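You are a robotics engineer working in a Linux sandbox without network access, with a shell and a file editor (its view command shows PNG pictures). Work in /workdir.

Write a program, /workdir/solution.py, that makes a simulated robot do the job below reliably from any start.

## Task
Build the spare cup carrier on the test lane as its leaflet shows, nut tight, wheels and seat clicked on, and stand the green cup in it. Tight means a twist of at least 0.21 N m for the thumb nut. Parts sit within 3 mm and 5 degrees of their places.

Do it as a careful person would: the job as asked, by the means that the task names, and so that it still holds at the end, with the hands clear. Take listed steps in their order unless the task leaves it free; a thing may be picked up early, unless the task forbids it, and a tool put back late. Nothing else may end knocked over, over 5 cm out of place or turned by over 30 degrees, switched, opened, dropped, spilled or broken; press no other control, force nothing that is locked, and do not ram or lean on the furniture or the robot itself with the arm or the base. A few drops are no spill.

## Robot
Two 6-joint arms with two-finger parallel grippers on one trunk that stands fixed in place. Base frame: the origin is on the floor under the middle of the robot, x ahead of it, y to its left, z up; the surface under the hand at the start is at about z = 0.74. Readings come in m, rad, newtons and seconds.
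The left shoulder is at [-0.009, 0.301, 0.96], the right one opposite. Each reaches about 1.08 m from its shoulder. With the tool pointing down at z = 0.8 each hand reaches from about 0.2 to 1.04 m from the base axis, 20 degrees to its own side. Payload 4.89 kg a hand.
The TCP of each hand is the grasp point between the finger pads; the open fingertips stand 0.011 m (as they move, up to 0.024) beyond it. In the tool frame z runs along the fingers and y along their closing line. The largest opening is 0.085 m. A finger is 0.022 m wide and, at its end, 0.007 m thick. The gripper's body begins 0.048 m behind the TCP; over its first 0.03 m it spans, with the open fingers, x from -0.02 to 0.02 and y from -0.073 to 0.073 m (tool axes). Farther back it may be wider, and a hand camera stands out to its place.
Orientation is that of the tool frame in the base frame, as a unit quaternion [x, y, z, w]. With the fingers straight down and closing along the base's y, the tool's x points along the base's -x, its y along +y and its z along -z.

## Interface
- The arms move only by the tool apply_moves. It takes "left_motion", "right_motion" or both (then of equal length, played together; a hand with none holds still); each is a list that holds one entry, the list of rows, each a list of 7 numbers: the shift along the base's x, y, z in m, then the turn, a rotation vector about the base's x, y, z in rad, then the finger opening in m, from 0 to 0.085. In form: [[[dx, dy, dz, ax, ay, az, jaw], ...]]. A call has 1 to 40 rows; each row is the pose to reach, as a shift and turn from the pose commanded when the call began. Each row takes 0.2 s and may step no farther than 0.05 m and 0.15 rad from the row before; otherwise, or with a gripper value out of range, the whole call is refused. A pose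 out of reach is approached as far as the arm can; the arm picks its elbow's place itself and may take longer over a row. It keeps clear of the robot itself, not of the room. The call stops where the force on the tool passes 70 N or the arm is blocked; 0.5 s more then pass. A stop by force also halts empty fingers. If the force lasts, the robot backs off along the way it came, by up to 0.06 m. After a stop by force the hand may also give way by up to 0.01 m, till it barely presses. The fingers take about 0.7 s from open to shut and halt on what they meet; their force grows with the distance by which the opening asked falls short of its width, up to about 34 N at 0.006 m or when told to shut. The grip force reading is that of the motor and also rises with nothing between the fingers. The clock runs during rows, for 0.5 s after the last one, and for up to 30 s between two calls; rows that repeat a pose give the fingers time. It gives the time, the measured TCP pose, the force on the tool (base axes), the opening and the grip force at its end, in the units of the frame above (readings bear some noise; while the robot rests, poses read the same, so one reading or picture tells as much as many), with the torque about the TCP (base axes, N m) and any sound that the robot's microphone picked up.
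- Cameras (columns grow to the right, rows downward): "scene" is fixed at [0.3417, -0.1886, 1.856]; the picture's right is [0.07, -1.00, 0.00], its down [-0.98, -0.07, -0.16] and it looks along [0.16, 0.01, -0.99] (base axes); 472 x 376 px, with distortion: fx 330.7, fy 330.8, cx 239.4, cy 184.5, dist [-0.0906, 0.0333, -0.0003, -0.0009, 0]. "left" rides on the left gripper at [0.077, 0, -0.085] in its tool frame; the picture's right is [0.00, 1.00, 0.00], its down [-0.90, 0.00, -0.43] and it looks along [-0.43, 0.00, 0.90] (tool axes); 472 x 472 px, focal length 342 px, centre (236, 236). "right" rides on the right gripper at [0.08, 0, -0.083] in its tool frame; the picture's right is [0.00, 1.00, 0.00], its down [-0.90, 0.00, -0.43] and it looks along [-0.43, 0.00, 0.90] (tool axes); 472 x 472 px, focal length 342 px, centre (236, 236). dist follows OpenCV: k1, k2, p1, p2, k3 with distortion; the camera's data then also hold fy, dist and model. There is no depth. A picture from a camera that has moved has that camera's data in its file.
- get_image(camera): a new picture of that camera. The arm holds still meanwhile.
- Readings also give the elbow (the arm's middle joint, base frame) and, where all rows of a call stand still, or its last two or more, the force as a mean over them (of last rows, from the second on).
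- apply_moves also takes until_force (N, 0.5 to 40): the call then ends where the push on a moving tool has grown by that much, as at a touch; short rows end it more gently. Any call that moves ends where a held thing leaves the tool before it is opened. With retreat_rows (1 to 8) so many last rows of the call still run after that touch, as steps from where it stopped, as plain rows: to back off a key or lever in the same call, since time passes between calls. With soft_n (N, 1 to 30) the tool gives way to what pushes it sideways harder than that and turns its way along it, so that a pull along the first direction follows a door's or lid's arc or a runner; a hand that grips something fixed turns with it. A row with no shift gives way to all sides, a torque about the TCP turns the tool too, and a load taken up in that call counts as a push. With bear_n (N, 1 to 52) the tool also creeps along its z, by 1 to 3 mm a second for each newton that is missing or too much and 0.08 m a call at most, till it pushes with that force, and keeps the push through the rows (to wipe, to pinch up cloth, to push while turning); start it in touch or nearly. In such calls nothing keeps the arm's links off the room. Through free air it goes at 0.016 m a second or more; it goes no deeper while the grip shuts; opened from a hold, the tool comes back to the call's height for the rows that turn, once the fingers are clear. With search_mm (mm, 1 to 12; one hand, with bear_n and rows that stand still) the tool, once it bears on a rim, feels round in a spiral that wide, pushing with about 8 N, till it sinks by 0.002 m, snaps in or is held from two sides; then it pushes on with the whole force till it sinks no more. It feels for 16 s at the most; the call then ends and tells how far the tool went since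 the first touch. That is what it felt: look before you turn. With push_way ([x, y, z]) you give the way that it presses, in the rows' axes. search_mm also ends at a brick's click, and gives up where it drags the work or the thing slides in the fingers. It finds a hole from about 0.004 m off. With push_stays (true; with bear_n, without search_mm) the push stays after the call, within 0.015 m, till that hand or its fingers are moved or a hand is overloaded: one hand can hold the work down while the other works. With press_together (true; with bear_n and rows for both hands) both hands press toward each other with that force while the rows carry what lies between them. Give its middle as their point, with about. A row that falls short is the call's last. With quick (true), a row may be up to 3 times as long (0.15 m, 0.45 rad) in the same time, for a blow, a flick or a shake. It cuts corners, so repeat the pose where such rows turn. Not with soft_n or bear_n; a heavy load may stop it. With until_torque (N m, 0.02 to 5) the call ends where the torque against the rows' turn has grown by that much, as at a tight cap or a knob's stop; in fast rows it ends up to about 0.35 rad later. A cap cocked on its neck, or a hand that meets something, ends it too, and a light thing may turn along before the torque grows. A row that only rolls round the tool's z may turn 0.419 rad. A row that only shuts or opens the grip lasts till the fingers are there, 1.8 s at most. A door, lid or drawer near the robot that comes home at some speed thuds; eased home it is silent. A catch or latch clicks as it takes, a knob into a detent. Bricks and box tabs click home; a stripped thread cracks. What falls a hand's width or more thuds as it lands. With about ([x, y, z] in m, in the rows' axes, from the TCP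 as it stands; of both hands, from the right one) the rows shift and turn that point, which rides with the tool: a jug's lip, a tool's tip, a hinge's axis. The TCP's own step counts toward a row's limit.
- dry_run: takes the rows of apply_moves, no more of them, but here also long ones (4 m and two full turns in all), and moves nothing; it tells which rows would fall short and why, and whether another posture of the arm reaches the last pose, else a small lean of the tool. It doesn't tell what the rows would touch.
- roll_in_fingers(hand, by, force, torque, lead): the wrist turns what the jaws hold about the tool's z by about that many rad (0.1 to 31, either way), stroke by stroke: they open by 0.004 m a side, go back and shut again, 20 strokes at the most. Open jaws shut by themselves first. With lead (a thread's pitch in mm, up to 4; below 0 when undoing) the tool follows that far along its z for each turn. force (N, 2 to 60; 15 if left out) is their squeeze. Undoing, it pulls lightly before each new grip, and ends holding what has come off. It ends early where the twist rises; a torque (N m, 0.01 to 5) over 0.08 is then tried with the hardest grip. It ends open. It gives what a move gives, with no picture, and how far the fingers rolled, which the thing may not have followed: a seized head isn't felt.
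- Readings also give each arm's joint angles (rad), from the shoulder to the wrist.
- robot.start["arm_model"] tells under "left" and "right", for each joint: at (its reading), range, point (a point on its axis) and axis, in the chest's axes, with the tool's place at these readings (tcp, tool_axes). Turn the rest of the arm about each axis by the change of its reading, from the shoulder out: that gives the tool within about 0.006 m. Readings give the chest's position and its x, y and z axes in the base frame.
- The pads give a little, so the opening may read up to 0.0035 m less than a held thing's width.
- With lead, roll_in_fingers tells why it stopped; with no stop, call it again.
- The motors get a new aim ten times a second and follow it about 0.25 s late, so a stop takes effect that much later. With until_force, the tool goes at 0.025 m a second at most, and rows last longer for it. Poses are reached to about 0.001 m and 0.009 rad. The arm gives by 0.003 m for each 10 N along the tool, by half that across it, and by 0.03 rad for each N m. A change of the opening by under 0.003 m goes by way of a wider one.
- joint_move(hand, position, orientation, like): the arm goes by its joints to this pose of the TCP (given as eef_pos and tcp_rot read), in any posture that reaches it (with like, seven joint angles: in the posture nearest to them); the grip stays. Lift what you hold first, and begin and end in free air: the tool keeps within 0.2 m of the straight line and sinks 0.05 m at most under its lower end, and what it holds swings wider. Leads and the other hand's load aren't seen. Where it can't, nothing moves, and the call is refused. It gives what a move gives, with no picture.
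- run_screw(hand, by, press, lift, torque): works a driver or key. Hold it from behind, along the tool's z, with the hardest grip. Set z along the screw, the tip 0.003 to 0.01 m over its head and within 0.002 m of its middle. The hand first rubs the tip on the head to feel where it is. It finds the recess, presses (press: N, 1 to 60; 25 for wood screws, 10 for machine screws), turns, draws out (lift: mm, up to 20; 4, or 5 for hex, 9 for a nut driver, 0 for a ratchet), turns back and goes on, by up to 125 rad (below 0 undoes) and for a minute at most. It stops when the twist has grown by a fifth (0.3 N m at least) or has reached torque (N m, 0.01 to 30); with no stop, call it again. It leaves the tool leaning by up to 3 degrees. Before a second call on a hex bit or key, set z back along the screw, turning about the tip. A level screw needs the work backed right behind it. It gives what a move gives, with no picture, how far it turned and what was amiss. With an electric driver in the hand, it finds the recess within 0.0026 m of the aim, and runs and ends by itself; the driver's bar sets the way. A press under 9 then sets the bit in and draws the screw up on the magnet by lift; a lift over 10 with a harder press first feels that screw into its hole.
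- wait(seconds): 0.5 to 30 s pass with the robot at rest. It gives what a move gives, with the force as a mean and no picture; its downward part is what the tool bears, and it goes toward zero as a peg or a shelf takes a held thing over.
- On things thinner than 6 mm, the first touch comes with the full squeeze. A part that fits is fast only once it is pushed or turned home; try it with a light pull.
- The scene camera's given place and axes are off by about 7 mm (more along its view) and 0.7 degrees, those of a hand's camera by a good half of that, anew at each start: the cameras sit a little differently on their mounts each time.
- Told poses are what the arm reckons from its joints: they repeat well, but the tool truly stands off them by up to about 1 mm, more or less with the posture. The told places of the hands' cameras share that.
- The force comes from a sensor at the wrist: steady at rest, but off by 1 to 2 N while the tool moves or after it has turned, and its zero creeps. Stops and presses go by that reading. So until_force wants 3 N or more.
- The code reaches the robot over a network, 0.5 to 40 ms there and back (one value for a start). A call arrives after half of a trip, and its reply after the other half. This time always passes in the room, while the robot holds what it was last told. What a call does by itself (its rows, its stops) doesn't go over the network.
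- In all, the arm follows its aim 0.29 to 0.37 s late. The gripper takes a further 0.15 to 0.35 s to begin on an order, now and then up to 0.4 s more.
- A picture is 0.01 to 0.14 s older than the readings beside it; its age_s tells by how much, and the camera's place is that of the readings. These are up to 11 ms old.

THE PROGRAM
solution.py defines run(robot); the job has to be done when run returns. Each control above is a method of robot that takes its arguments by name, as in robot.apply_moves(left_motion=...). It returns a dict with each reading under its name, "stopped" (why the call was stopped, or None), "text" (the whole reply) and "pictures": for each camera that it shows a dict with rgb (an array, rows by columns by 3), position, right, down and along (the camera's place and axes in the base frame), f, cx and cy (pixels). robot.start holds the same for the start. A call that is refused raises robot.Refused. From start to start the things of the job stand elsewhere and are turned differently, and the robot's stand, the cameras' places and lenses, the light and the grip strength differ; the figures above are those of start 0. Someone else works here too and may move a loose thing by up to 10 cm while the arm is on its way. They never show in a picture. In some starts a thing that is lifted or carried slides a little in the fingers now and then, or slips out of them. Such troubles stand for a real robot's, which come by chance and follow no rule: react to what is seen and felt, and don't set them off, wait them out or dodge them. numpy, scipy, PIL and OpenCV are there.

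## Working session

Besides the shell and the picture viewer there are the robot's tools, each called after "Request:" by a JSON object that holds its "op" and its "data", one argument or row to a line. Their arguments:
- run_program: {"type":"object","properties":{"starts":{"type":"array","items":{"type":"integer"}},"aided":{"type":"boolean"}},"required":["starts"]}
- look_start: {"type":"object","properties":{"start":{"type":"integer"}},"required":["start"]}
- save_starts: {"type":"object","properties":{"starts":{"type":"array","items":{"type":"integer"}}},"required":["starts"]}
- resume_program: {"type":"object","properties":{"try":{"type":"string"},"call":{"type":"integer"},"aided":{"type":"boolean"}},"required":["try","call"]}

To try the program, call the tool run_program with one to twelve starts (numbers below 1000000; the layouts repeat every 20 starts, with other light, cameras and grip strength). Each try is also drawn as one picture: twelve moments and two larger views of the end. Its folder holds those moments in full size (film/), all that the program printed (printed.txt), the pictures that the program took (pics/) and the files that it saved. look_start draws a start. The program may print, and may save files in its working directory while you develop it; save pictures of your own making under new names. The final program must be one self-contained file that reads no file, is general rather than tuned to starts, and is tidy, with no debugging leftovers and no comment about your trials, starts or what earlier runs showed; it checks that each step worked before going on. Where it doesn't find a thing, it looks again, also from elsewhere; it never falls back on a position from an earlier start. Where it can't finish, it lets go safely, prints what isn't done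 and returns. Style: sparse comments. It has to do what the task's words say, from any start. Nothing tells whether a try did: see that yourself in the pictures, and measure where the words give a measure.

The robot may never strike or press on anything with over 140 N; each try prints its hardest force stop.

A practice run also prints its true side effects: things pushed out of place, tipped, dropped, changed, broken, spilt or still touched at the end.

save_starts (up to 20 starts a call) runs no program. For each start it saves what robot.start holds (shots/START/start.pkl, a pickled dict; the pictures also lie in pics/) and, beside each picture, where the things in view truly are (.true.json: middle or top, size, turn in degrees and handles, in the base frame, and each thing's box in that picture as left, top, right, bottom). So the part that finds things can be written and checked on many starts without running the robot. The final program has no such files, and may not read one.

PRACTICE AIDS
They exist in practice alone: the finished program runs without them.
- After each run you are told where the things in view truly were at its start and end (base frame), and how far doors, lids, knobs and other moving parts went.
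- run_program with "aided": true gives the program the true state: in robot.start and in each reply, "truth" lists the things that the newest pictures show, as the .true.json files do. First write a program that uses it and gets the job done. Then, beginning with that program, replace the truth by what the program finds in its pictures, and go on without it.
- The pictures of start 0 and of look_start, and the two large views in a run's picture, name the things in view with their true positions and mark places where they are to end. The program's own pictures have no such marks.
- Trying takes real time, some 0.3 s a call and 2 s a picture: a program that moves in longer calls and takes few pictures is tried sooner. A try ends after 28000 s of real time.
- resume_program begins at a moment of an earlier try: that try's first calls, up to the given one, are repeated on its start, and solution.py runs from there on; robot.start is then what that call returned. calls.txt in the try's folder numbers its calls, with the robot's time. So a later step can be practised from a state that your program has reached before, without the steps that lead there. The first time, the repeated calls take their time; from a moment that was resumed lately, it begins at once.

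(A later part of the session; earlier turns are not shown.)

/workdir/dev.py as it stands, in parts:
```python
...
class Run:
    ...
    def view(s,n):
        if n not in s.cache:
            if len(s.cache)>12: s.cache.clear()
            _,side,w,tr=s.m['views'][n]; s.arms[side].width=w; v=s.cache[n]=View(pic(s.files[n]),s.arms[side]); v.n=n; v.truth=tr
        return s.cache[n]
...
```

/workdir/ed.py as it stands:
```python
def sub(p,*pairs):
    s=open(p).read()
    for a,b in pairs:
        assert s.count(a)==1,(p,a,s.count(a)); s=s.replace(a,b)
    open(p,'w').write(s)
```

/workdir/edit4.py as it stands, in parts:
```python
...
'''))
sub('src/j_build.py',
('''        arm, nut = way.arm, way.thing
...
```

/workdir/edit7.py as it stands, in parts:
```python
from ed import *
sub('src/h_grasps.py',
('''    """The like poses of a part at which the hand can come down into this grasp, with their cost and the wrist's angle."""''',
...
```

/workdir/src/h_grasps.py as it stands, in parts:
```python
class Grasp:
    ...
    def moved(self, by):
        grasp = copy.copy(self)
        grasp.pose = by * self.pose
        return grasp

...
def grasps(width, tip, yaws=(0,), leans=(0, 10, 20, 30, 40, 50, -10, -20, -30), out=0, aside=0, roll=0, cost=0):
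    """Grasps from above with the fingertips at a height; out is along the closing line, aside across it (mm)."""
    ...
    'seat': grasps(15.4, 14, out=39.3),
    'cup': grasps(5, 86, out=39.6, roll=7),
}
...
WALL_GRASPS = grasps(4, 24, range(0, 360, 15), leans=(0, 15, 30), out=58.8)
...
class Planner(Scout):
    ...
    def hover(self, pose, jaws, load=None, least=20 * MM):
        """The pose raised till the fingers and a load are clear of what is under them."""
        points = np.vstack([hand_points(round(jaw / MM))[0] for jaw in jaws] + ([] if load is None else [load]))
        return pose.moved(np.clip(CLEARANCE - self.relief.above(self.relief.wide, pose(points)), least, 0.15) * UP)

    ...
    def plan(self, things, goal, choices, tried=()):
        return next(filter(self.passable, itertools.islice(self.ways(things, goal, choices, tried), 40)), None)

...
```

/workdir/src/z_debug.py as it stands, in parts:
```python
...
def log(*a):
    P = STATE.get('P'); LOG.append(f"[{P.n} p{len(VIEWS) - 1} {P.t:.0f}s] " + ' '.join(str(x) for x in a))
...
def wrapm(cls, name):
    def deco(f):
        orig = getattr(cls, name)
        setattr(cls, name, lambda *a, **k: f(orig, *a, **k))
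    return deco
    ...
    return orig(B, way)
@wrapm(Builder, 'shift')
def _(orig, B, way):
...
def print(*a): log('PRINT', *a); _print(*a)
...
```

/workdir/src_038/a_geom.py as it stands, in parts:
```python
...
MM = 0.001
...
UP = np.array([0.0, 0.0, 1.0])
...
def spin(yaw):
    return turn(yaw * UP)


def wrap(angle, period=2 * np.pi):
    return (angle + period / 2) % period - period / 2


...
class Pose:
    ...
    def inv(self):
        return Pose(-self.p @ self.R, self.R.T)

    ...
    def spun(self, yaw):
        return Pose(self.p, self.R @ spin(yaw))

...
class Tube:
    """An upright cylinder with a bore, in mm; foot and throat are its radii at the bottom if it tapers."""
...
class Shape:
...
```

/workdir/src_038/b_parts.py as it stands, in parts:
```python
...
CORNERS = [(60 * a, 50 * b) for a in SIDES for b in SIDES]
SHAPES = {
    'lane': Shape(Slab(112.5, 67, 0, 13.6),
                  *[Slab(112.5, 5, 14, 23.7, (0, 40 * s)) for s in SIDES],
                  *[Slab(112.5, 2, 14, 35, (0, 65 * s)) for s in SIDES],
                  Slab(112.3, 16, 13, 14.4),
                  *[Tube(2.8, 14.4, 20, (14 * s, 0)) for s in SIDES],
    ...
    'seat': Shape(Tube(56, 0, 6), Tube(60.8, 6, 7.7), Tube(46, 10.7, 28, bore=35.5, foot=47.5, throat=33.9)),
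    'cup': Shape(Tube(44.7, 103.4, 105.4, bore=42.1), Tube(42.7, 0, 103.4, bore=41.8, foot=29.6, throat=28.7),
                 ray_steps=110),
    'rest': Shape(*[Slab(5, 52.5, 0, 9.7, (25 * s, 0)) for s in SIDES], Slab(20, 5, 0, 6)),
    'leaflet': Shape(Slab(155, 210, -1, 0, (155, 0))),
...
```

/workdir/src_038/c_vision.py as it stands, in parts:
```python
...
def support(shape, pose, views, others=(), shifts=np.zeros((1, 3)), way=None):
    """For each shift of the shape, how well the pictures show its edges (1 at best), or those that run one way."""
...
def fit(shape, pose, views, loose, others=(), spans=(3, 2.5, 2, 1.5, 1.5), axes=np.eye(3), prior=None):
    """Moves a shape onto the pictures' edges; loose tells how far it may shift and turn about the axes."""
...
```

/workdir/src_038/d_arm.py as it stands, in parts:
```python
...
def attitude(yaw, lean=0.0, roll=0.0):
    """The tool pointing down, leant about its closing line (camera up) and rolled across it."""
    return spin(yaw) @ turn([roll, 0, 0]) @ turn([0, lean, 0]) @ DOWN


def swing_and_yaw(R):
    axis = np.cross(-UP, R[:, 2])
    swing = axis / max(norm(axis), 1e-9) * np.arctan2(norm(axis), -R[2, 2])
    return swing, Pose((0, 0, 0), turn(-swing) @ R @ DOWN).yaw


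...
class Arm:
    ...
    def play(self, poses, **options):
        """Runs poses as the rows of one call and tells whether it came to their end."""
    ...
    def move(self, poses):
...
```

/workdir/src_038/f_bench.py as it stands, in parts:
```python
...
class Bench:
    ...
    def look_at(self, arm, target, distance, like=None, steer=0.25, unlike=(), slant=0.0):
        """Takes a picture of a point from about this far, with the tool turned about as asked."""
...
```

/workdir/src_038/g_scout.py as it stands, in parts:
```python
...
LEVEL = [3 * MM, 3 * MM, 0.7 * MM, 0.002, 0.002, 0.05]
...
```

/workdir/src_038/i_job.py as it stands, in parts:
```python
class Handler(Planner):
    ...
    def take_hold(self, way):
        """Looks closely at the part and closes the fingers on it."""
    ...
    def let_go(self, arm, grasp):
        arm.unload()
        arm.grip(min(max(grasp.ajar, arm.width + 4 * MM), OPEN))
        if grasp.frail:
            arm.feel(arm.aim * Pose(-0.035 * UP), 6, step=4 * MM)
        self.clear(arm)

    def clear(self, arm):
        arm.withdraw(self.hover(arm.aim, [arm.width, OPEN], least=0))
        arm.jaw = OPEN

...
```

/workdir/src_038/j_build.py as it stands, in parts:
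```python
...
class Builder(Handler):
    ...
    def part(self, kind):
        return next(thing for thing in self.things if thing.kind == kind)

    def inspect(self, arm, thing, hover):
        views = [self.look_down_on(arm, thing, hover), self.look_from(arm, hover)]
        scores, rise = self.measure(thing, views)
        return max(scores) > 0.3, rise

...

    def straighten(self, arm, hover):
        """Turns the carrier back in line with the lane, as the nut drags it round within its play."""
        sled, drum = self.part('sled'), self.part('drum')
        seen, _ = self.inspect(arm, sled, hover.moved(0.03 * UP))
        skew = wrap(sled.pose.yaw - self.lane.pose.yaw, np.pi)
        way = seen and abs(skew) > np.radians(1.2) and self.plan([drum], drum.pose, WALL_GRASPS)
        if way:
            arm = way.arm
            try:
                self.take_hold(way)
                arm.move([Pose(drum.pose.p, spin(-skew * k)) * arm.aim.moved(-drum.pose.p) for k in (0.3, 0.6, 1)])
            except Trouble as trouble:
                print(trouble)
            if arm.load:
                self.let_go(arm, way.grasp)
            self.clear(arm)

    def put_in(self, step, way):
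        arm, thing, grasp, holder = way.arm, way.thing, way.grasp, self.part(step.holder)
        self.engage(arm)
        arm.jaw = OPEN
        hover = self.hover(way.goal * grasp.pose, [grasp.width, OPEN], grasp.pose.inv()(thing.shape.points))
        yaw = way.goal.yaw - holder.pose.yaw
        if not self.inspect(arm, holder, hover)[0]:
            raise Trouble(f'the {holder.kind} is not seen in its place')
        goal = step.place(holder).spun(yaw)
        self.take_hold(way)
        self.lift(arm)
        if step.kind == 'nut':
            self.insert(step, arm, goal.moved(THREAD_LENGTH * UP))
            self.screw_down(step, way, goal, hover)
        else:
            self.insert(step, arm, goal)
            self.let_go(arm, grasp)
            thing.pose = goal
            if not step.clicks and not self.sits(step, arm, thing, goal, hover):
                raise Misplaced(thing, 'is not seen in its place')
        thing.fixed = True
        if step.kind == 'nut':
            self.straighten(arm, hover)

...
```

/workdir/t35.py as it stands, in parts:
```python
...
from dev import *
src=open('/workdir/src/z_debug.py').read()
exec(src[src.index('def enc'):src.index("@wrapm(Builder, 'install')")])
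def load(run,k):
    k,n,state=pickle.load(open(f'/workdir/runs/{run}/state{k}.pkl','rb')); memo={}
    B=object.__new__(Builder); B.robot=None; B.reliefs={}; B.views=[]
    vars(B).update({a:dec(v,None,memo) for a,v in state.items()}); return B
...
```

```bash
cd /workdir; cat > edit8.py <<'EOF'
from ed import *
sub('src/b_parts.py',
('''    'cup': Shape(Tube(44.7, 103.4, 105.4, bore=42.1), Tube(42.7, 0, 103.4, bore=41.8, foot=29.6, throat=28.7),
''','''    'cup': Shape(Tube(45.5, 104.7, 105.8, bore=42.9), Tube(43.8, 0, 104.7, bore=42.6, foot=30.4, throat=29.1),
'''),
('''    'rest': Shape(''','''    'four wheels': Shape(*[Tube(10.8, 7.6, 20.7, at, bore=3.7) for at in CORNERS]),
    'rest': Shape('''))
sub('src/h_grasps.py',("grasps(5, 86, out=39.6, roll=7)","grasps(5, 86, out=41.7, roll=7)"))
sub('src/j_build.py',
('''    def straighten(self, arm, hover):
        """Turns the carrier back in line with the lane, as the nut drags it round within its play."""
        sled, drum = self.part('sled'), self.part('drum')
        seen, _ = self.inspect(arm, sled, hover.moved(0.03 * UP))
        skew = wrap(sled.pose.yaw - self.lane.pose.yaw, np.pi)
        way = seen and abs(skew) > np.radians(1.2) and self.plan([drum], drum.pose, WALL_GRASPS)
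        if way:
            arm = way.arm
            try:
                self.take_hold(way)
                arm.move([Pose(drum.pose.p, spin(-skew * k)) * arm.aim.moved(-drum.pose.p) for k in (0.3, 0.6, 1)])
            except Trouble as trouble:
                print(trouble)
            if arm.load:
                self.let_go(arm, way.grasp)
            self.clear(arm)
''','''    def skew(self, views):
        """How far the carrier is turned against the lane, judged by its wheels; zero if they do not show."""
        shape, others = SHAPES['four wheels'], [self.part('drum').body]
        straight_on = Pose(self.part('sled').pose.p, self.lane.pose.R)
        shifts = np.array(list(itertools.product(range(-3, 4), range(-3, 4), [0]))) * MM
        poses = [straight_on.spun(yaw) for yaw in np.radians(np.arange(-4, 4.1, 0.5))]
        scores = np.array([support(shape, pose, views, others, shifts) for pose in poses])
        which, shift = np.unravel_index(scores.argmax(), scores.shape)
        pose = fit(shape, poses[which].moved(shifts[shift]), views, LEVEL, others)[0]
        return wrap(pose.yaw - straight_on.yaw) * (support(shape, pose, views, others)[0] > 0.25)

    def straighten(self, arm, hover):
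        """Turns the carrier back in line with the lane, as the nut drags it round within its play."""
        drum, like = self.part('drum'), attitude(swing_and_yaw(hover.R)[1], lean=0.31)
        for _ in range(2):
            views = []
            for _ in range(2):
                views.append(self.look_at(arm, drum.middle, 0.23, like, unlike=views))
            skew = self.skew(views)
            way = abs(skew) > np.radians(1) and self.plan([drum], drum.pose, WALL_GRASPS)
            if not way:
                return
            arm = way.arm
            try:
                self.take_hold(way)
                arm.move([Pose(drum.pose.p, spin(-skew * k)) * arm.aim.moved(-drum.pose.p) for k in (0.3, 0.6, 1)])
            finally:
                if arm.load:
                    self.let_go(arm, way.grasp)
                self.clear(arm)
'''),
('''        if step.kind == 'nut':
            self.straighten(arm, hover)
''','''        if step.kind == 'nut':
            try:
                self.straighten(arm, hover)
            except Trouble as trouble:
                print(trouble)
'''))
sub('src/z_debug.py',
('''@wrapm(Builder, 'shift')''','''@wrapm(Builder, 'skew')
def _(orig, B, views):
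    r = orig(B, views); log('  SKEW', f'{np.degrees(r):.2f}', [t['centre'][:2] for t in views[-1].truth or [] if t['name'] == 'guide wheel']); return r
@wrapm(Builder, 'shift')'''))
EOF
python3 edit8.py; ./build.sh; cat > t48.py <<'EOF'
from t35 import *
for d in sorted(glob.glob('runs/03[347]_*')):
    if not glob.glob(d+'/state9.pkl'): continue
    R=Run(d); last=max(i for i,r in enumerate(R.recs) if r[1]=='nut'); r=next(r for r in R.recs[last:] if r[1]=='sled')
    B=load(d[5:],9); vs=[R.view(n) for n in r[2]]
    W={tuple(t['centre'][:2]) for v in vs for t in v.truth or [] if t['name']=='guide wheel'}
    z=np.array([B.lane.pose.inv()([*w,0])[:2] for w in W])@[1,1j]; i=60*np.sign(z.real)+50j*np.sign(z.imag)
    t0=time.time(); print(d[5:],f'skew {np.degrees(B.skew(vs)):.2f} first only {np.degrees(B.skew(vs[:1])):.2f} truth {np.degrees(np.angle(np.vdot(i-i.mean(),z-z.mean()))):.2f} ({len(W)}) old {np.degrees(wrap(r[3].yaw-B.lane.pose.yaw,np.pi)):.2f} {time.time()-t0:.1f}s',flush=True)
EOF
OMP_NUM_THREADS=1 timeout 500 python3 t48.py
```

```text
2175 solution.py
033_start37 skew 0.37 first only 0.27 truth 0.54 (4) old -0.05 0.3s
033_start38 skew 0.10 first only 0.14 truth -0.23 (4) old 0.03 0.3s
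033_start53 skew 1.78 first only 1.84 truth 1.36 (4) old -0.20 0.3s
033_start54 skew 1.81 first only 1.69 truth 1.85 (4) old 0.97 0.4s
034_start55 skew 0.76 first only 0.59 truth 0.71 (4) old 0.24 0.4s
034_start56 skew 1.46 first only 1.46 truth 1.50 (4) old 1.69 0.3s
034_start58 skew -1.68 first only -1.73 truth -2.18 (4) old -0.72 0.3s
034_start59 skew -0.40 first only -0.44 truth -0.47 (4) old -0.24 0.3s
034_start60 skew -0.92 first only -1.02 truth -1.24 (4) old -0.97 0.3s
037_start62 skew 1.45 first only 1.42 truth 1.50 (4) old -0.01 0.3s
037_start63 skew 0.33 first only 0.42 truth 0.10 (4) old -1.50 0.4s
037_start64 skew -0.42 first only -0.43 truth -0.49 (4) old -0.20 0.3s
037_start65 skew -0.22 first only -0.09 truth 0.22 (4) old -0.91 0.3s
037_start66 skew -0.03 first only 0.24 truth 0.02 (4) old 0.52 0.3s
```

```bash
cd /workdir && ls && cat debug_cfg.py && wc -l solution.py src/*.py && cat build.sh
```

```text
__pycache__
ba0.py
base.py
build.sh
camlib.py
crop.py
debug_cfg.py
dev.py
e2.py
e3.py
e4.py
e5.py
e6.pkl
ed.py
edit1.py
edit2.py
edit3.py
edit4.py
edit5.py
edit6.py
edit7.py
edit8.py
ex1.py
ex2.py
ex3.py
final_038.py
full.py
holds.pkl
lanes.pkl
m1.png
m2.png
meas.npy
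meas.py
mont.py
pics
room.py
runs
s.sh
shots
show.py
sol_prev.py
solution.py
src
src_016
src_020
src_026
src_032
src_038
st.py
start0
sum.py
t1.py
t10.py
t11.py
t12.py
t13.py
t14.py
t15.py
t16.py
t17.py
t18.py
t19.py
t2.py
t20.py
t21.py
t22.py
t23.py
t24.py
t25.py
t26.py
t27.py
t28.py
t29.py
t3.py
t30.py
t31.py
t32.py
t33.py
t34.py
t35.py
t36.py
t37.py
t38.py
t39.py
t4.py
t40.py
t41.py
t42.py
t43.py
t44.py
t45.py
t46.py
t47.py
t48.py
t5.py
t6.py
t7.py
t8.py
t9.py
tab.py
tri.py
  2175 solution.py
   209 src/a_geom.py
    49 src/b_parts.py
   207 src/c_vision.py
   224 src/d_arm.py
   187 src/e_room.py
   206 src/f_bench.py
   293 src/g_scout.py
   233 src/h_grasps.py
   134 src/i_job.py
   246 src/j_build.py
    13 src/y_run.py
   174 src/z_debug.py
  4350 total
#!/bin/bash
# ./build.sh [final]
cd /workdir
if [ "$1" = final ]; then cat src/[a-y]_*.py > solution.py; else cat src/[a-z]_*.py > solution.py; fi
python3 -m py_compile solution.py && wc -l solution.py
```

Request:
{"op": "run_program", "data": {
  "starts": [72,73,74,75,76,77],
  "aided": true
}}

```text
start 72: the program ran to its end; ended at 888 s after 430 calls; force stops 0; side effects: none; picture: runs/039_start72/film.png
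truly, at the start (base frame, m): belt clamp middle [0.631, -0.395, 0.761], turned 98.0 degrees; carrier sled middle [0.65, 0.196, 0.761], turned 81.0 degrees; drum seal middle [0.807, 0.025, 0.752], turned -86.0 degrees; carrier drum middle [0.813, 0.305, 0.759], turned 108.0 degrees; ballast weight middle [0.6, -0.302, 0.751], turned 77.0 degrees; sensor slug middle [0.637, -0.516, 0.753], turned 39.0 degrees; ballast weight middle [0.548, -0.189, 0.751], turned 94.0 degrees; sensor slug middle [0.687, -0.406, 0.753], turned -153.0 degrees; test cup middle [0.869, -0.477, 0.793], turned 132.0 degrees; guide wheel middle [0.523, -0.068, 0.747], turned -68.0 degrees; guide wheel middle [0.69, -0.325, 0.747], turned 24.0 degrees; guide wheel middle [0.493, -0.266, 0.747], turned 126.0 degrees; guide wheel middle [0.436, -0.372, 0.747], turned -102.0 degrees; thumb nut middle [0.391, -0.431, 0.747], turned 12.0 degrees; cup seat middle [0.805, -0.23, 0.754], turned 107.0 degrees; seal rest middle [0.807, 0.025, 0.745], turned -86.0 degrees
truly, at the end (base frame, m): belt clamp middle [0.682, -0.089, 0.776], turned 90.0 degrees; carrier sled middle [0.683, -0.089, 0.785], turned 90.0 degrees; carrier drum middle [0.683, -0.088, 0.795], turned 90.0 degrees; test cup middle [0.682, -0.088, 0.872], turned 160.0 degrees; guide wheel middle [0.633, -0.029, 0.779], turned -69.0 degrees; guide wheel middle [0.733, -0.149, 0.779], turned 39.0 degrees; guide wheel middle [0.633, -0.149, 0.779], turned 134.0 degrees; guide wheel middle [0.733, -0.029, 0.779], turned -72.0 degrees; cup seat middle [0.683, -0.088, 0.823], turned 121.0 degrees; orange valve cap middle [0.612, 0.42, 0.756], turned 90.0 degrees; yellow valve cap middle [0.612, 0.48, 0.756], turned 90.0 degrees
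the carrier is built and the cup stands in it
calls 430 sim 888 cpu 118 MB 663

start 73: the program ran to its end; ended at 896 s after 447 calls; force stops 0; side effects: none; picture: runs/039_start73/film.png
truly, at the start (base frame, m): belt clamp middle [0.528, -0.304, 0.761], turned 178.0 degrees; carrier sled middle [0.468, 0.005, 0.761], turned -86.0 degrees; drum seal middle [0.822, -0.104, 0.752], turned -98.0 degrees; carrier drum middle [0.719, 0.15, 0.759], turned -22.0 degrees; ballast weight middle [0.506, -0.127, 0.751], turned 54.0 degrees; sensor slug middle [0.604, -0.149, 0.753], turned -111.0 degrees; ballast weight middle [0.448, -0.54, 0.751], turned 45.0 degrees; sensor slug middle [0.568, -0.208, 0.753], turned -38.0 degrees; test cup middle [0.931, -0.493, 0.793], turned -2.0 degrees; guide wheel middle [0.635, -0.48, 0.747], turned -104.0 degrees; guide wheel middle [0.599, -0.589, 0.747], turned -85.0 degrees; guide wheel middle [0.562, -0.25, 0.747], turned -150.0 degrees; guide wheel middle [0.494, -0.235, 0.747], turned 59.0 degrees; thumb nut middle [0.568, -0.081, 0.747], turned 144.0 degrees; cup seat middle [0.709, -0.358, 0.754], turned 127.0 degrees; seal rest middle [0.822, -0.104, 0.745], turned -98.0 degrees
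truly, at the end (base frame, m): belt clamp middle [0.682, -0.14, 0.775], turned -89.0 degrees; carrier sled middle [0.682, -0.14, 0.785], turned -89.0 degrees; carrier drum middle [0.682, -0.14, 0.795], turned -89.0 degrees; ballast weight middle [0.681, -0.107, 0.791], turned 55.0 degrees; sensor slug middle [0.72, -0.139, 0.793], turned -111.0 degrees; sensor slug middle [0.644, -0.141, 0.793], turned -30.0 degrees; test cup middle [0.681, -0.141, 0.872], turned 19.0 degrees; guide wheel middle [0.632, -0.201, 0.779], turned -70.0 degrees; guide wheel middle [0.631, -0.081, 0.779], turned -32.0 degrees; guide wheel middle [0.731, -0.08, 0.779], turned -135.0 degrees; guide wheel middle [0.732, -0.2, 0.779], turned 58.0 degrees; thumb nut middle [0.682, -0.14, 0.801], turned 120.0 degrees; cup seat middle [0.682, -0.14, 0.823], turned 143.0 degrees; orange valve cap middle [0.612, 0.37, 0.756], turned 90.0 degrees; yellow valve cap middle [0.612, 0.43, 0.756], turned 90.0 degrees; red valve cap middle [0.612, 0.49, 0.756], turned 90.0 degrees
the cup is not where it was seen
the carrier is built and the cup stands in it
calls 447 sim 896 cpu 147 MB 664

start 74: the program ran to its end; ended at 943 s after 457 calls; force stops 0; side effects: none; picture: runs/039_start74/film.png
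truly, at the start (base frame, m): belt clamp middle [0.518, -0.271, 0.761], turned -10.0 degrees; carrier sled middle [0.537, 0.15, 0.761], turned 65.0 degrees; drum seal middle [0.769, 0.027, 0.752], turned -100.0 degrees; carrier drum middle [0.739, 0.198, 0.759], turned -155.0 degrees; ballast weight middle [0.904, -0.353, 0.751], turned 86.0 degrees; sensor slug middle [0.43, -0.076, 0.753], turned -63.0 degrees; ballast weight middle [0.513, -0.328, 0.751], turned 124.0 degrees; sensor slug middle [0.64, -0.545, 0.753], turned -79.0 degrees; test cup middle [0.678, -0.371, 0.793], turned 81.0 degrees; guide wheel middle [0.76, -0.352, 0.747], turned -165.0 degrees; guide wheel middle [0.545, -0.09, 0.747], turned -128.0 degrees; guide wheel middle [0.649, -0.289, 0.747], turned -3.0 degrees; guide wheel middle [0.598, -0.378, 0.747], turned -62.0 degrees; thumb nut middle [0.56, -0.471, 0.747], turned -105.0 degrees; cup seat middle [0.768, -0.195, 0.754], turned 87.0 degrees; seal rest middle [0.769, 0.027, 0.745], turned -100.0 degrees
truly, at the end (base frame, m): belt clamp middle [0.632, -0.09, 0.775], turned 89.0 degrees; carrier sled middle [0.633, -0.09, 0.785], turned 89.0 degrees; carrier drum middle [0.633, -0.09, 0.795], turned -90.0 degrees; test cup middle [0.632, -0.09, 0.872], turned 102.0 degrees; guide wheel middle [0.582, -0.15, 0.779], turned -143.0 degrees; guide wheel middle [0.584, -0.03, 0.779], turned -121.0 degrees; guide wheel middle [0.684, -0.031, 0.779], turned 18.0 degrees; guide wheel middle [0.682, -0.151, 0.779], turned 81.0 degrees; cup seat middle [0.633, -0.09, 0.823], turned 95.0 degrees; orange valve cap middle [0.562, 0.42, 0.756], turned 90.0 degrees; yellow valve cap middle [0.562, 0.48, 0.756], turned 90.0 degrees;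 red valve cap middle [0.562, 0.54, 0.756], turned 90.0 degrees
the carrier is built and the cup stands in it
calls 457 sim 943 cpu 126 MB 634

start 75: the program ran to its end; ended at 933 s after 427 calls; force stops 0; side effects: none; picture: runs/039_start75/film.png
truly, at the start (base frame, m): belt clamp middle [0.643, -0.355, 0.761], turned 121.0 degrees; carrier sled middle [0.491, 0.086, 0.761], turned -103.0 degrees; drum seal middle [0.769, 0.002, 0.752], turned -89.0 degrees; carrier drum middle [0.671, 0.233, 0.759], turned 110.0 degrees; ballast weight middle [0.41, -0.492, 0.751], turned 97.0 degrees; sensor slug middle [0.504, -0.075, 0.753], turned 19.0 degrees; ballast weight middle [0.665, -0.273, 0.751], turned -146.0 degrees; sensor slug middle [0.741, -0.475, 0.753], turned -12.0 degrees; test cup middle [0.522, -0.169, 0.793], turned -64.0 degrees; guide wheel middle [0.503, -0.258, 0.747], turned -65.0 degrees; guide wheel middle [0.509, -0.403, 0.747], turned 80.0 degrees; guide wheel middle [0.567, -0.286, 0.747], turned 112.0 degrees; guide wheel middle [0.712, -0.422, 0.747], turned 97.0 degrees; thumb nut middle [0.768, -0.109, 0.747], turned -130.0 degrees; cup seat middle [0.772, -0.229, 0.754], turned 92.0 degrees; seal rest middle [0.769, 0.002, 0.745], turned -89.0 degrees
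truly, at the end (base frame, m): belt clamp middle [0.632, -0.09, 0.775], turned 91.0 degrees; carrier sled middle [0.632, -0.091, 0.785], turned -89.0 degrees; carrier drum middle [0.632, -0.091, 0.795], turned 91.0 degrees; sensor slug middle [0.593, -0.092, 0.793], turned 65.0 degrees; ballast weight middle [0.632, -0.124, 0.791], turned -131.0 degrees; test cup middle [0.632, -0.09, 0.872], turned -63.0 degrees; guide wheel middle [0.682, -0.151, 0.779], turned -57.0 degrees; guide wheel middle [0.681, -0.031, 0.779], turned 119.0 degrees; guide wheel middle [0.581, -0.031, 0.779], turned 134.0 degrees; guide wheel middle [0.582, -0.151, 0.779], turned 104.0 degrees; thumb nut middle [0.632, -0.091, 0.801], turned -147.0 degrees; cup seat middle [0.632, -0.091, 0.823], turned 107.0 degrees; orange valve cap middle [0.562, 0.42, 0.756], turned 90.0 degrees; yellow valve cap middle [0.562, 0.48, 0.756], turned 90.0 degrees; red valve cap middle [0.562, 0.54, 0.756], turned 90.0 degrees
the carrier is built and the cup stands in it
calls 427 sim 933 cpu 119 MB 663

start 76: the program ran to its end; ended at 992 s after 458 calls; force stops 0; side effects: none; picture: runs/039_start76/film.png
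truly, at the start (base frame, m): belt clamp middle [0.55, -0.355, 0.761], turned -90.0 degrees; carrier sled middle [0.552, 0.179, 0.761], turned -19.0 degrees; drum seal middle [0.85, 0.054, 0.752], turned -91.0 degrees; carrier drum middle [0.857, 0.241, 0.759], turned -72.0 degrees; ballast weight middle [0.569, -0.249, 0.751], turned 28.0 degrees; sensor slug middle [0.786, -0.346, 0.753], turned -159.0 degrees; ballast weight middle [0.742, -0.39, 0.751], turned 165.0 degrees; sensor slug middle [0.673, -0.467, 0.753], turned 168.0 degrees; test cup middle [0.949, -0.464, 0.793], turned 40.0 degrees; guide wheel middle [0.758, -0.45, 0.747], turned 74.0 degrees; guide wheel middle [0.684, -0.406, 0.747], turned -144.0 degrees; guide wheel middle [0.459, -0.312, 0.747], turned -158.0 degrees; guide wheel middle [0.575, -0.511, 0.747], turned 62.0 degrees; thumb nut middle [0.596, -0.188, 0.747], turned -1.0 degrees; cup seat middle [0.864, -0.175, 0.754], turned 97.0 degrees
truly, at the end (base frame, m): belt clamp middle [0.732, -0.089, 0.775], turned -91.0 degrees; carrier sled middle [0.731, -0.089, 0.785], turned -91.0 degrees; carrier drum middle [0.731, -0.089, 0.795], turned -91.0 degrees; ballast weight middle [0.732, -0.056, 0.791], turned 43.0 degrees; sensor slug middle [0.693, -0.089, 0.793], turned -136.0 degrees; test cup middle [0.731, -0.089, 0.872], turned 64.0 degrees; guide wheel middle [0.681, -0.148, 0.779], turned 43.0 degrees; guide wheel middle [0.682, -0.028, 0.779], turned -114.0 degrees; guide wheel middle [0.782, -0.03, 0.779], turned -137.0 degrees; guide wheel middle [0.781, -0.15, 0.779], turned 91.0 degrees; thumb nut middle [0.731, -0.089, 0.801], turned -8.0 degrees; cup seat middle [0.731, -0.089, 0.823], turned 117.0 degrees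; orange valve cap middle [0.662, 0.42, 0.756], turned 90.0 degrees
the seat is not where it was seen
the carrier is built and the cup stands in it
calls 458 sim 992 cpu 131 MB 664

start 77: the program ran to its end; ended at 890 s after 429 calls; force stops 0; side effects: none; picture: runs/039_start77/film.png
truly, at the start (base frame, m): belt clamp middle [0.588, -0.494, 0.761], turned 82.0 degrees; carrier sled middle [0.68, 0.243, 0.761], turned 127.0 degrees; drum seal middle [0.867, 0.027, 0.752], turned -98.0 degrees; carrier drum middle [0.861, 0.198, 0.759], turned -99.0 degrees; ballast weight middle [0.67, -0.245, 0.751], turned 153.0 degrees; sensor slug middle [0.627, -0.27, 0.753], turned 106.0 degrees; ballast weight middle [0.534, -0.131, 0.751], turned -119.0 degrees; sensor slug middle [0.724, -0.444, 0.753], turned -80.0 degrees; test cup middle [0.821, -0.462, 0.793], turned -2.0 degrees; guide wheel middle [0.477, -0.173, 0.747], turned -15.0 degrees; guide wheel middle [0.73, -0.285, 0.747], turned -54.0 degrees; guide wheel middle [0.688, -0.388, 0.747], turned 177.0 degrees; guide wheel middle [0.586, -0.264, 0.747], turned -22.0 degrees; thumb nut middle [0.868, -0.123, 0.747], turned 38.0 degrees; cup seat middle [0.85, -0.27, 0.754], turned -6.0 degrees; orange valve cap middle [0.662, 0.42, 0.756], turned 90.0 degrees
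truly, at the end (base frame, m): belt clamp middle [0.732, -0.089, 0.775], turned 90.0 degrees; carrier sled middle [0.732, -0.089, 0.785], turned 90.0 degrees; carrier drum middle [0.732, -0.089, 0.795], turned -90.0 degrees; ballast weight middle [0.733, -0.122, 0.791], turned 162.0 degrees; test cup middle [0.731, -0.089, 0.872], turned 29.0 degrees; guide wheel middle [0.783, -0.029, 0.779], turned 8.0 degrees; guide wheel middle [0.782, -0.149, 0.779], turned -46.0 degrees; guide wheel middle [0.682, -0.148, 0.779], turned -160.0 degrees; guide wheel middle [0.683, -0.028, 0.779], turned -7.0 degrees; thumb nut middle [0.732, -0.089, 0.801], turned 26.0 degrees; cup seat middle [0.732, -0.089, 0.823], turned 9.0 degrees
the carrier is built and the cup stands in it
calls 429 sim 890 cpu 118 MB 661
```

```bash
cd /workdir && for s in 72 73 74 75 76 77; do echo == $s; grep -iE "SKEW|straight|hold cup|measure cup|slip|slid|force" runs/039_start$s/log.txt | cut -c1-200 | head -12; done
```

```text
== 72
[264 p88 631s]   SKEW -1.85 [[0.634, -0.028], [0.73, -0.151], [0.63, -0.148], [0.734, -0.031]]
[280 p92 656s]   SKEW -0.08 [[0.632, -0.028], [0.732, -0.149], [0.632, -0.148], [0.732, -0.029]]
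[410 p134 851s]   measure cup [0.8] rise -0.5 d [-0.26 -0.01  0.  ] rot [ 0.01 -0.05 -0.01] lane [-387.4  -187.43    0.55] 
[413 p135 855s]   measure cup [0.78 0.73] rise 0.3 d [ 0.21 -0.01  0.  ] rot [ 0.02 -0.01  0.01] lane [-387.42 -187.64    0.55] 
[419 p136 869s]   hold cup 0.71 d [-0.04  3.88 -0.5 ] rot [-0.   -0.25  0.03] w 4.3/4.3 true [0.9 1.2 0.1] tilt 0
[427 p138 882s]   measure cup [0.82 0.81] rise -0.3 d [-0.75  0.76  0.  ] rot [ 0.02 -0.02  0.  ] lane [ 2.11  0.24 79.  ] 
== 73
[262 p88 602s]   SKEW -1.11 [[0.631, -0.199], [0.633, -0.079], [0.733, -0.081], [0.731, -0.201]]
[278 p92 626s]   SKEW 0.77 [[0.632, -0.201], [0.63, -0.081], [0.73, -0.08], [0.732, -0.2]]
[406 p132 804s]   measure cup [0.7] rise 0.1 d [-0.51  0.54  0.  ] rot [-0.07 -0.02 -0.04] lane [-354.03 -248.34    0.2 ] 
[409 p133 808s]   measure cup [0.71 0.05] rise 0.0 d [ 0.02 -0.07  0.  ] rot [-0.05 -0.01 -0.03] lane [-354.1  -248.36    0.2 ] 
[414 p135 816s]     candidates cup 0.77 [ 929. -440.  793.] tilt 0  room; cup 0.77 [ 929. -440.  793.] tilt 0  room; cup 0.73 [ 929. -440.  794.] tilt 0 askew ; cup 0.45 [ 933. -449.  799.] tilt 15 as
[420 p138 845s]     candidates cup 0.66 [ 929. -440.  793.] tilt 0  room; cup 0.64 [ 929. -439.  793.] tilt 0  room; cup 0.64 [ 929. -439.  793.] tilt 0  room; cup 0.60 [ 929. -439.  793.] tilt 0 aske
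[428 p142 863s]   measure cup [0.75] rise 0.5 d [ 0.32 -0.11  0.  ] rot [-0.09  0.01  0.06] lane [-301.29 -245.04    0.19] 
[431 p143 866s]   measure cup [0.74 0.71] rise 0.5 d [ 0.02 -0.16  0.  ] rot [-0.08  0.    0.05] lane [-301.45 -245.05    0.19] 
[437 p144 879s]   hold cup 0.78 d [ 0.89 -3.4  -0.46] rot [ 0.23 -0.02 -0.  ] w 5.2/5.2 true [-0.5 -2.3 -0.4] tilt 0
[445 p146 891s]   measure cup [0.83 0.75] rise -0.4 d [-0.79 -1.02  0.  ] rot [-0.03  0.01 -0.  ] lane [-0.8   0.85 79.1 ] 
== 74
[288 p92 666s]   SKEW 1.65 [[0.584, -0.152], [0.58, -0.032], [0.68, -0.029], [0.684, -0.149]]
[304 p96 690s]   SKEW 0.56 [[0.583, -0.152], [0.582, -0.032], [0.682, -0.03], [0.683, -0.15]]
[437 p137 910s]   measure cup [0.83] rise -0.3 d [-0.31  0.22  0.  ] rot [-0.05 -0.    0.  ] lane [-281.26  -49.24    0.23] 
[440 p138 913s]   measure cup [0.84 0.73] rise -0.3 d [-0.13 -0.1   0.  ] rot [-0.03 -0.04  0.01] lane [-281.36  -49.11    0.23] 
[446 p139 924s]   hold cup 0.72 d [ 1.07  2.94 -0.36] rot [-0.54 -0.06  0.01] w 4.4/4.4 true [-0.5  0.7  0.1] tilt 1
[454 p141 937s]   measure cup [0.8  0.75] rise -0.7 d [-0.24  0.11  0.  ] rot [0.01 0.03 0.  ] lane [-0.08  0.23 79.11] 
== 75
[266 p88 662s]   SKEW 1.08 [[0.683, -0.149], [0.681, -0.029], [0.581, -0.031], [0.583, -0.151]]
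[282 p92 686s]   SKEW 0.34 [[0.683, -0.149], [0.682, -0.029], [0.582, -0.03], [0.583, -0.15]]
[408 p131 902s]   measure cup [0.73] rise -0.1 d [-0.06  0.24  0.  ] rot [ 0.02 -0.06  0.04] lane [-79.63 111.13  -0.04] 
[411 p132 905s]   measure cup [0.73 0.8 ] rise 0.4 d [0.16 0.25 0.  ] rot [-0.01 -0.06  0.03] lane [-79.38 110.97  -0.03] 
[417 p133 915s]   hold cup 0.82 d [ 0.52  4.11 -0.52] rot [-0.08 -0.02  0.  ] w 5.0/5.0 true [0.1 0.9 0.5] tilt 0
[425 p135 928s]   measure cup [0.83 0.81] rise -0.0 d [0.52 0.86 0.  ] rot [-0.05 -0.01  0.  ] lane [-0.78  0.06 79.  ] 
== 76
[178 p65 338s]     candidates seat 0.59 [ 869. -239.  754.] tilt 0  room; seat 0.59 [ 869. -239.  754.] tilt 0  room; seat 0.55 [ 869. -239.  754.] tilt 0 askew ; seat 0.42 [ 869. -238.  766.] tilt 8 
[186 p68 361s]     candidates seat 0.58 [ 869. -239.  754.] tilt 0  room; seat 0.58 [ 869. -239.  754.] tilt 0  room; seat 0.58 [ 869. -239.  754.] tilt 0  room; seat 0.54 [ 869. -239.  754.] tilt 0 a
[291 p98 721s]   SKEW -1.05 [[0.681, -0.148], [0.683, -0.028], [0.783, -0.03], [0.781, -0.15]]
[309 p102 753s]   SKEW -0.55 [[0.681, -0.148], [0.682, -0.028], [0.782, -0.029], [0.781, -0.149]]
[439 p144 955s]   measure cup [0.84] rise 0.1 d [-0.22  0.74  0.  ] rot [-0.08 -0.06 -0.02] lane [-375.03 -215.4     0.4 ] 
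[442 p145 960s]   measure cup [0.78 0.74] rise 0.4 d [ 0.11 -0.36  0.  ] rot [-0.04  0.02 -0.  ] lane [-375.38 -215.51    0.4 ] 
[448 p146 973s]   hold cup 0.72 d [-0.52  2.83 -0.36] rot [-0.32  0.28 -0.03] w 5.2/5.2 true [ 0.1 -0.4  0.2] tilt 0
[456 p148 987s]   measure cup [0.84 0.82] rise -0.2 d [-0.3  -0.54  0.  ] rot [-0.03  0.02  0.  ] lane [ 0.15  1.25 79.1 ] 
== 77
[266 p88 640s]   SKEW 1.05 [[0.781, -0.028], [0.783, -0.148], [0.683, -0.149], [0.681, -0.029]]
[282 p92 664s]   SKEW -0.46 [[0.782, -0.029], [0.782, -0.149], [0.682, -0.148], [0.682, -0.028]]
[410 p133 855s]   measure cup [0.84] rise 0.2 d [-0.29  0.12  0.  ] rot [-0.01  0.   -0.  ] lane [-373.25  -87.11   -0.53] 
[413 p134 860s]   measure cup [0.83 0.73] rise 0.8 d [0.3  0.01 0.  ] rot [-0.03 -0.01  0.02] lane [-373.24  -87.41   -0.53] 
[419 p135 872s]   hold cup 0.82 d [-1.37  4.2  -0.51] rot [-0.19  0.16 -0.02] w 5.3/5.3 true [ 1.1  0.2 -0.4] tilt 1
[427 p137 885s]   measure cup [0.84 0.83] rise 0.0 d [-1.1  -0.25  0.  ] rot [-0.06 -0.01  0.  ] lane [ 0.62  1.17 79.22] 
```

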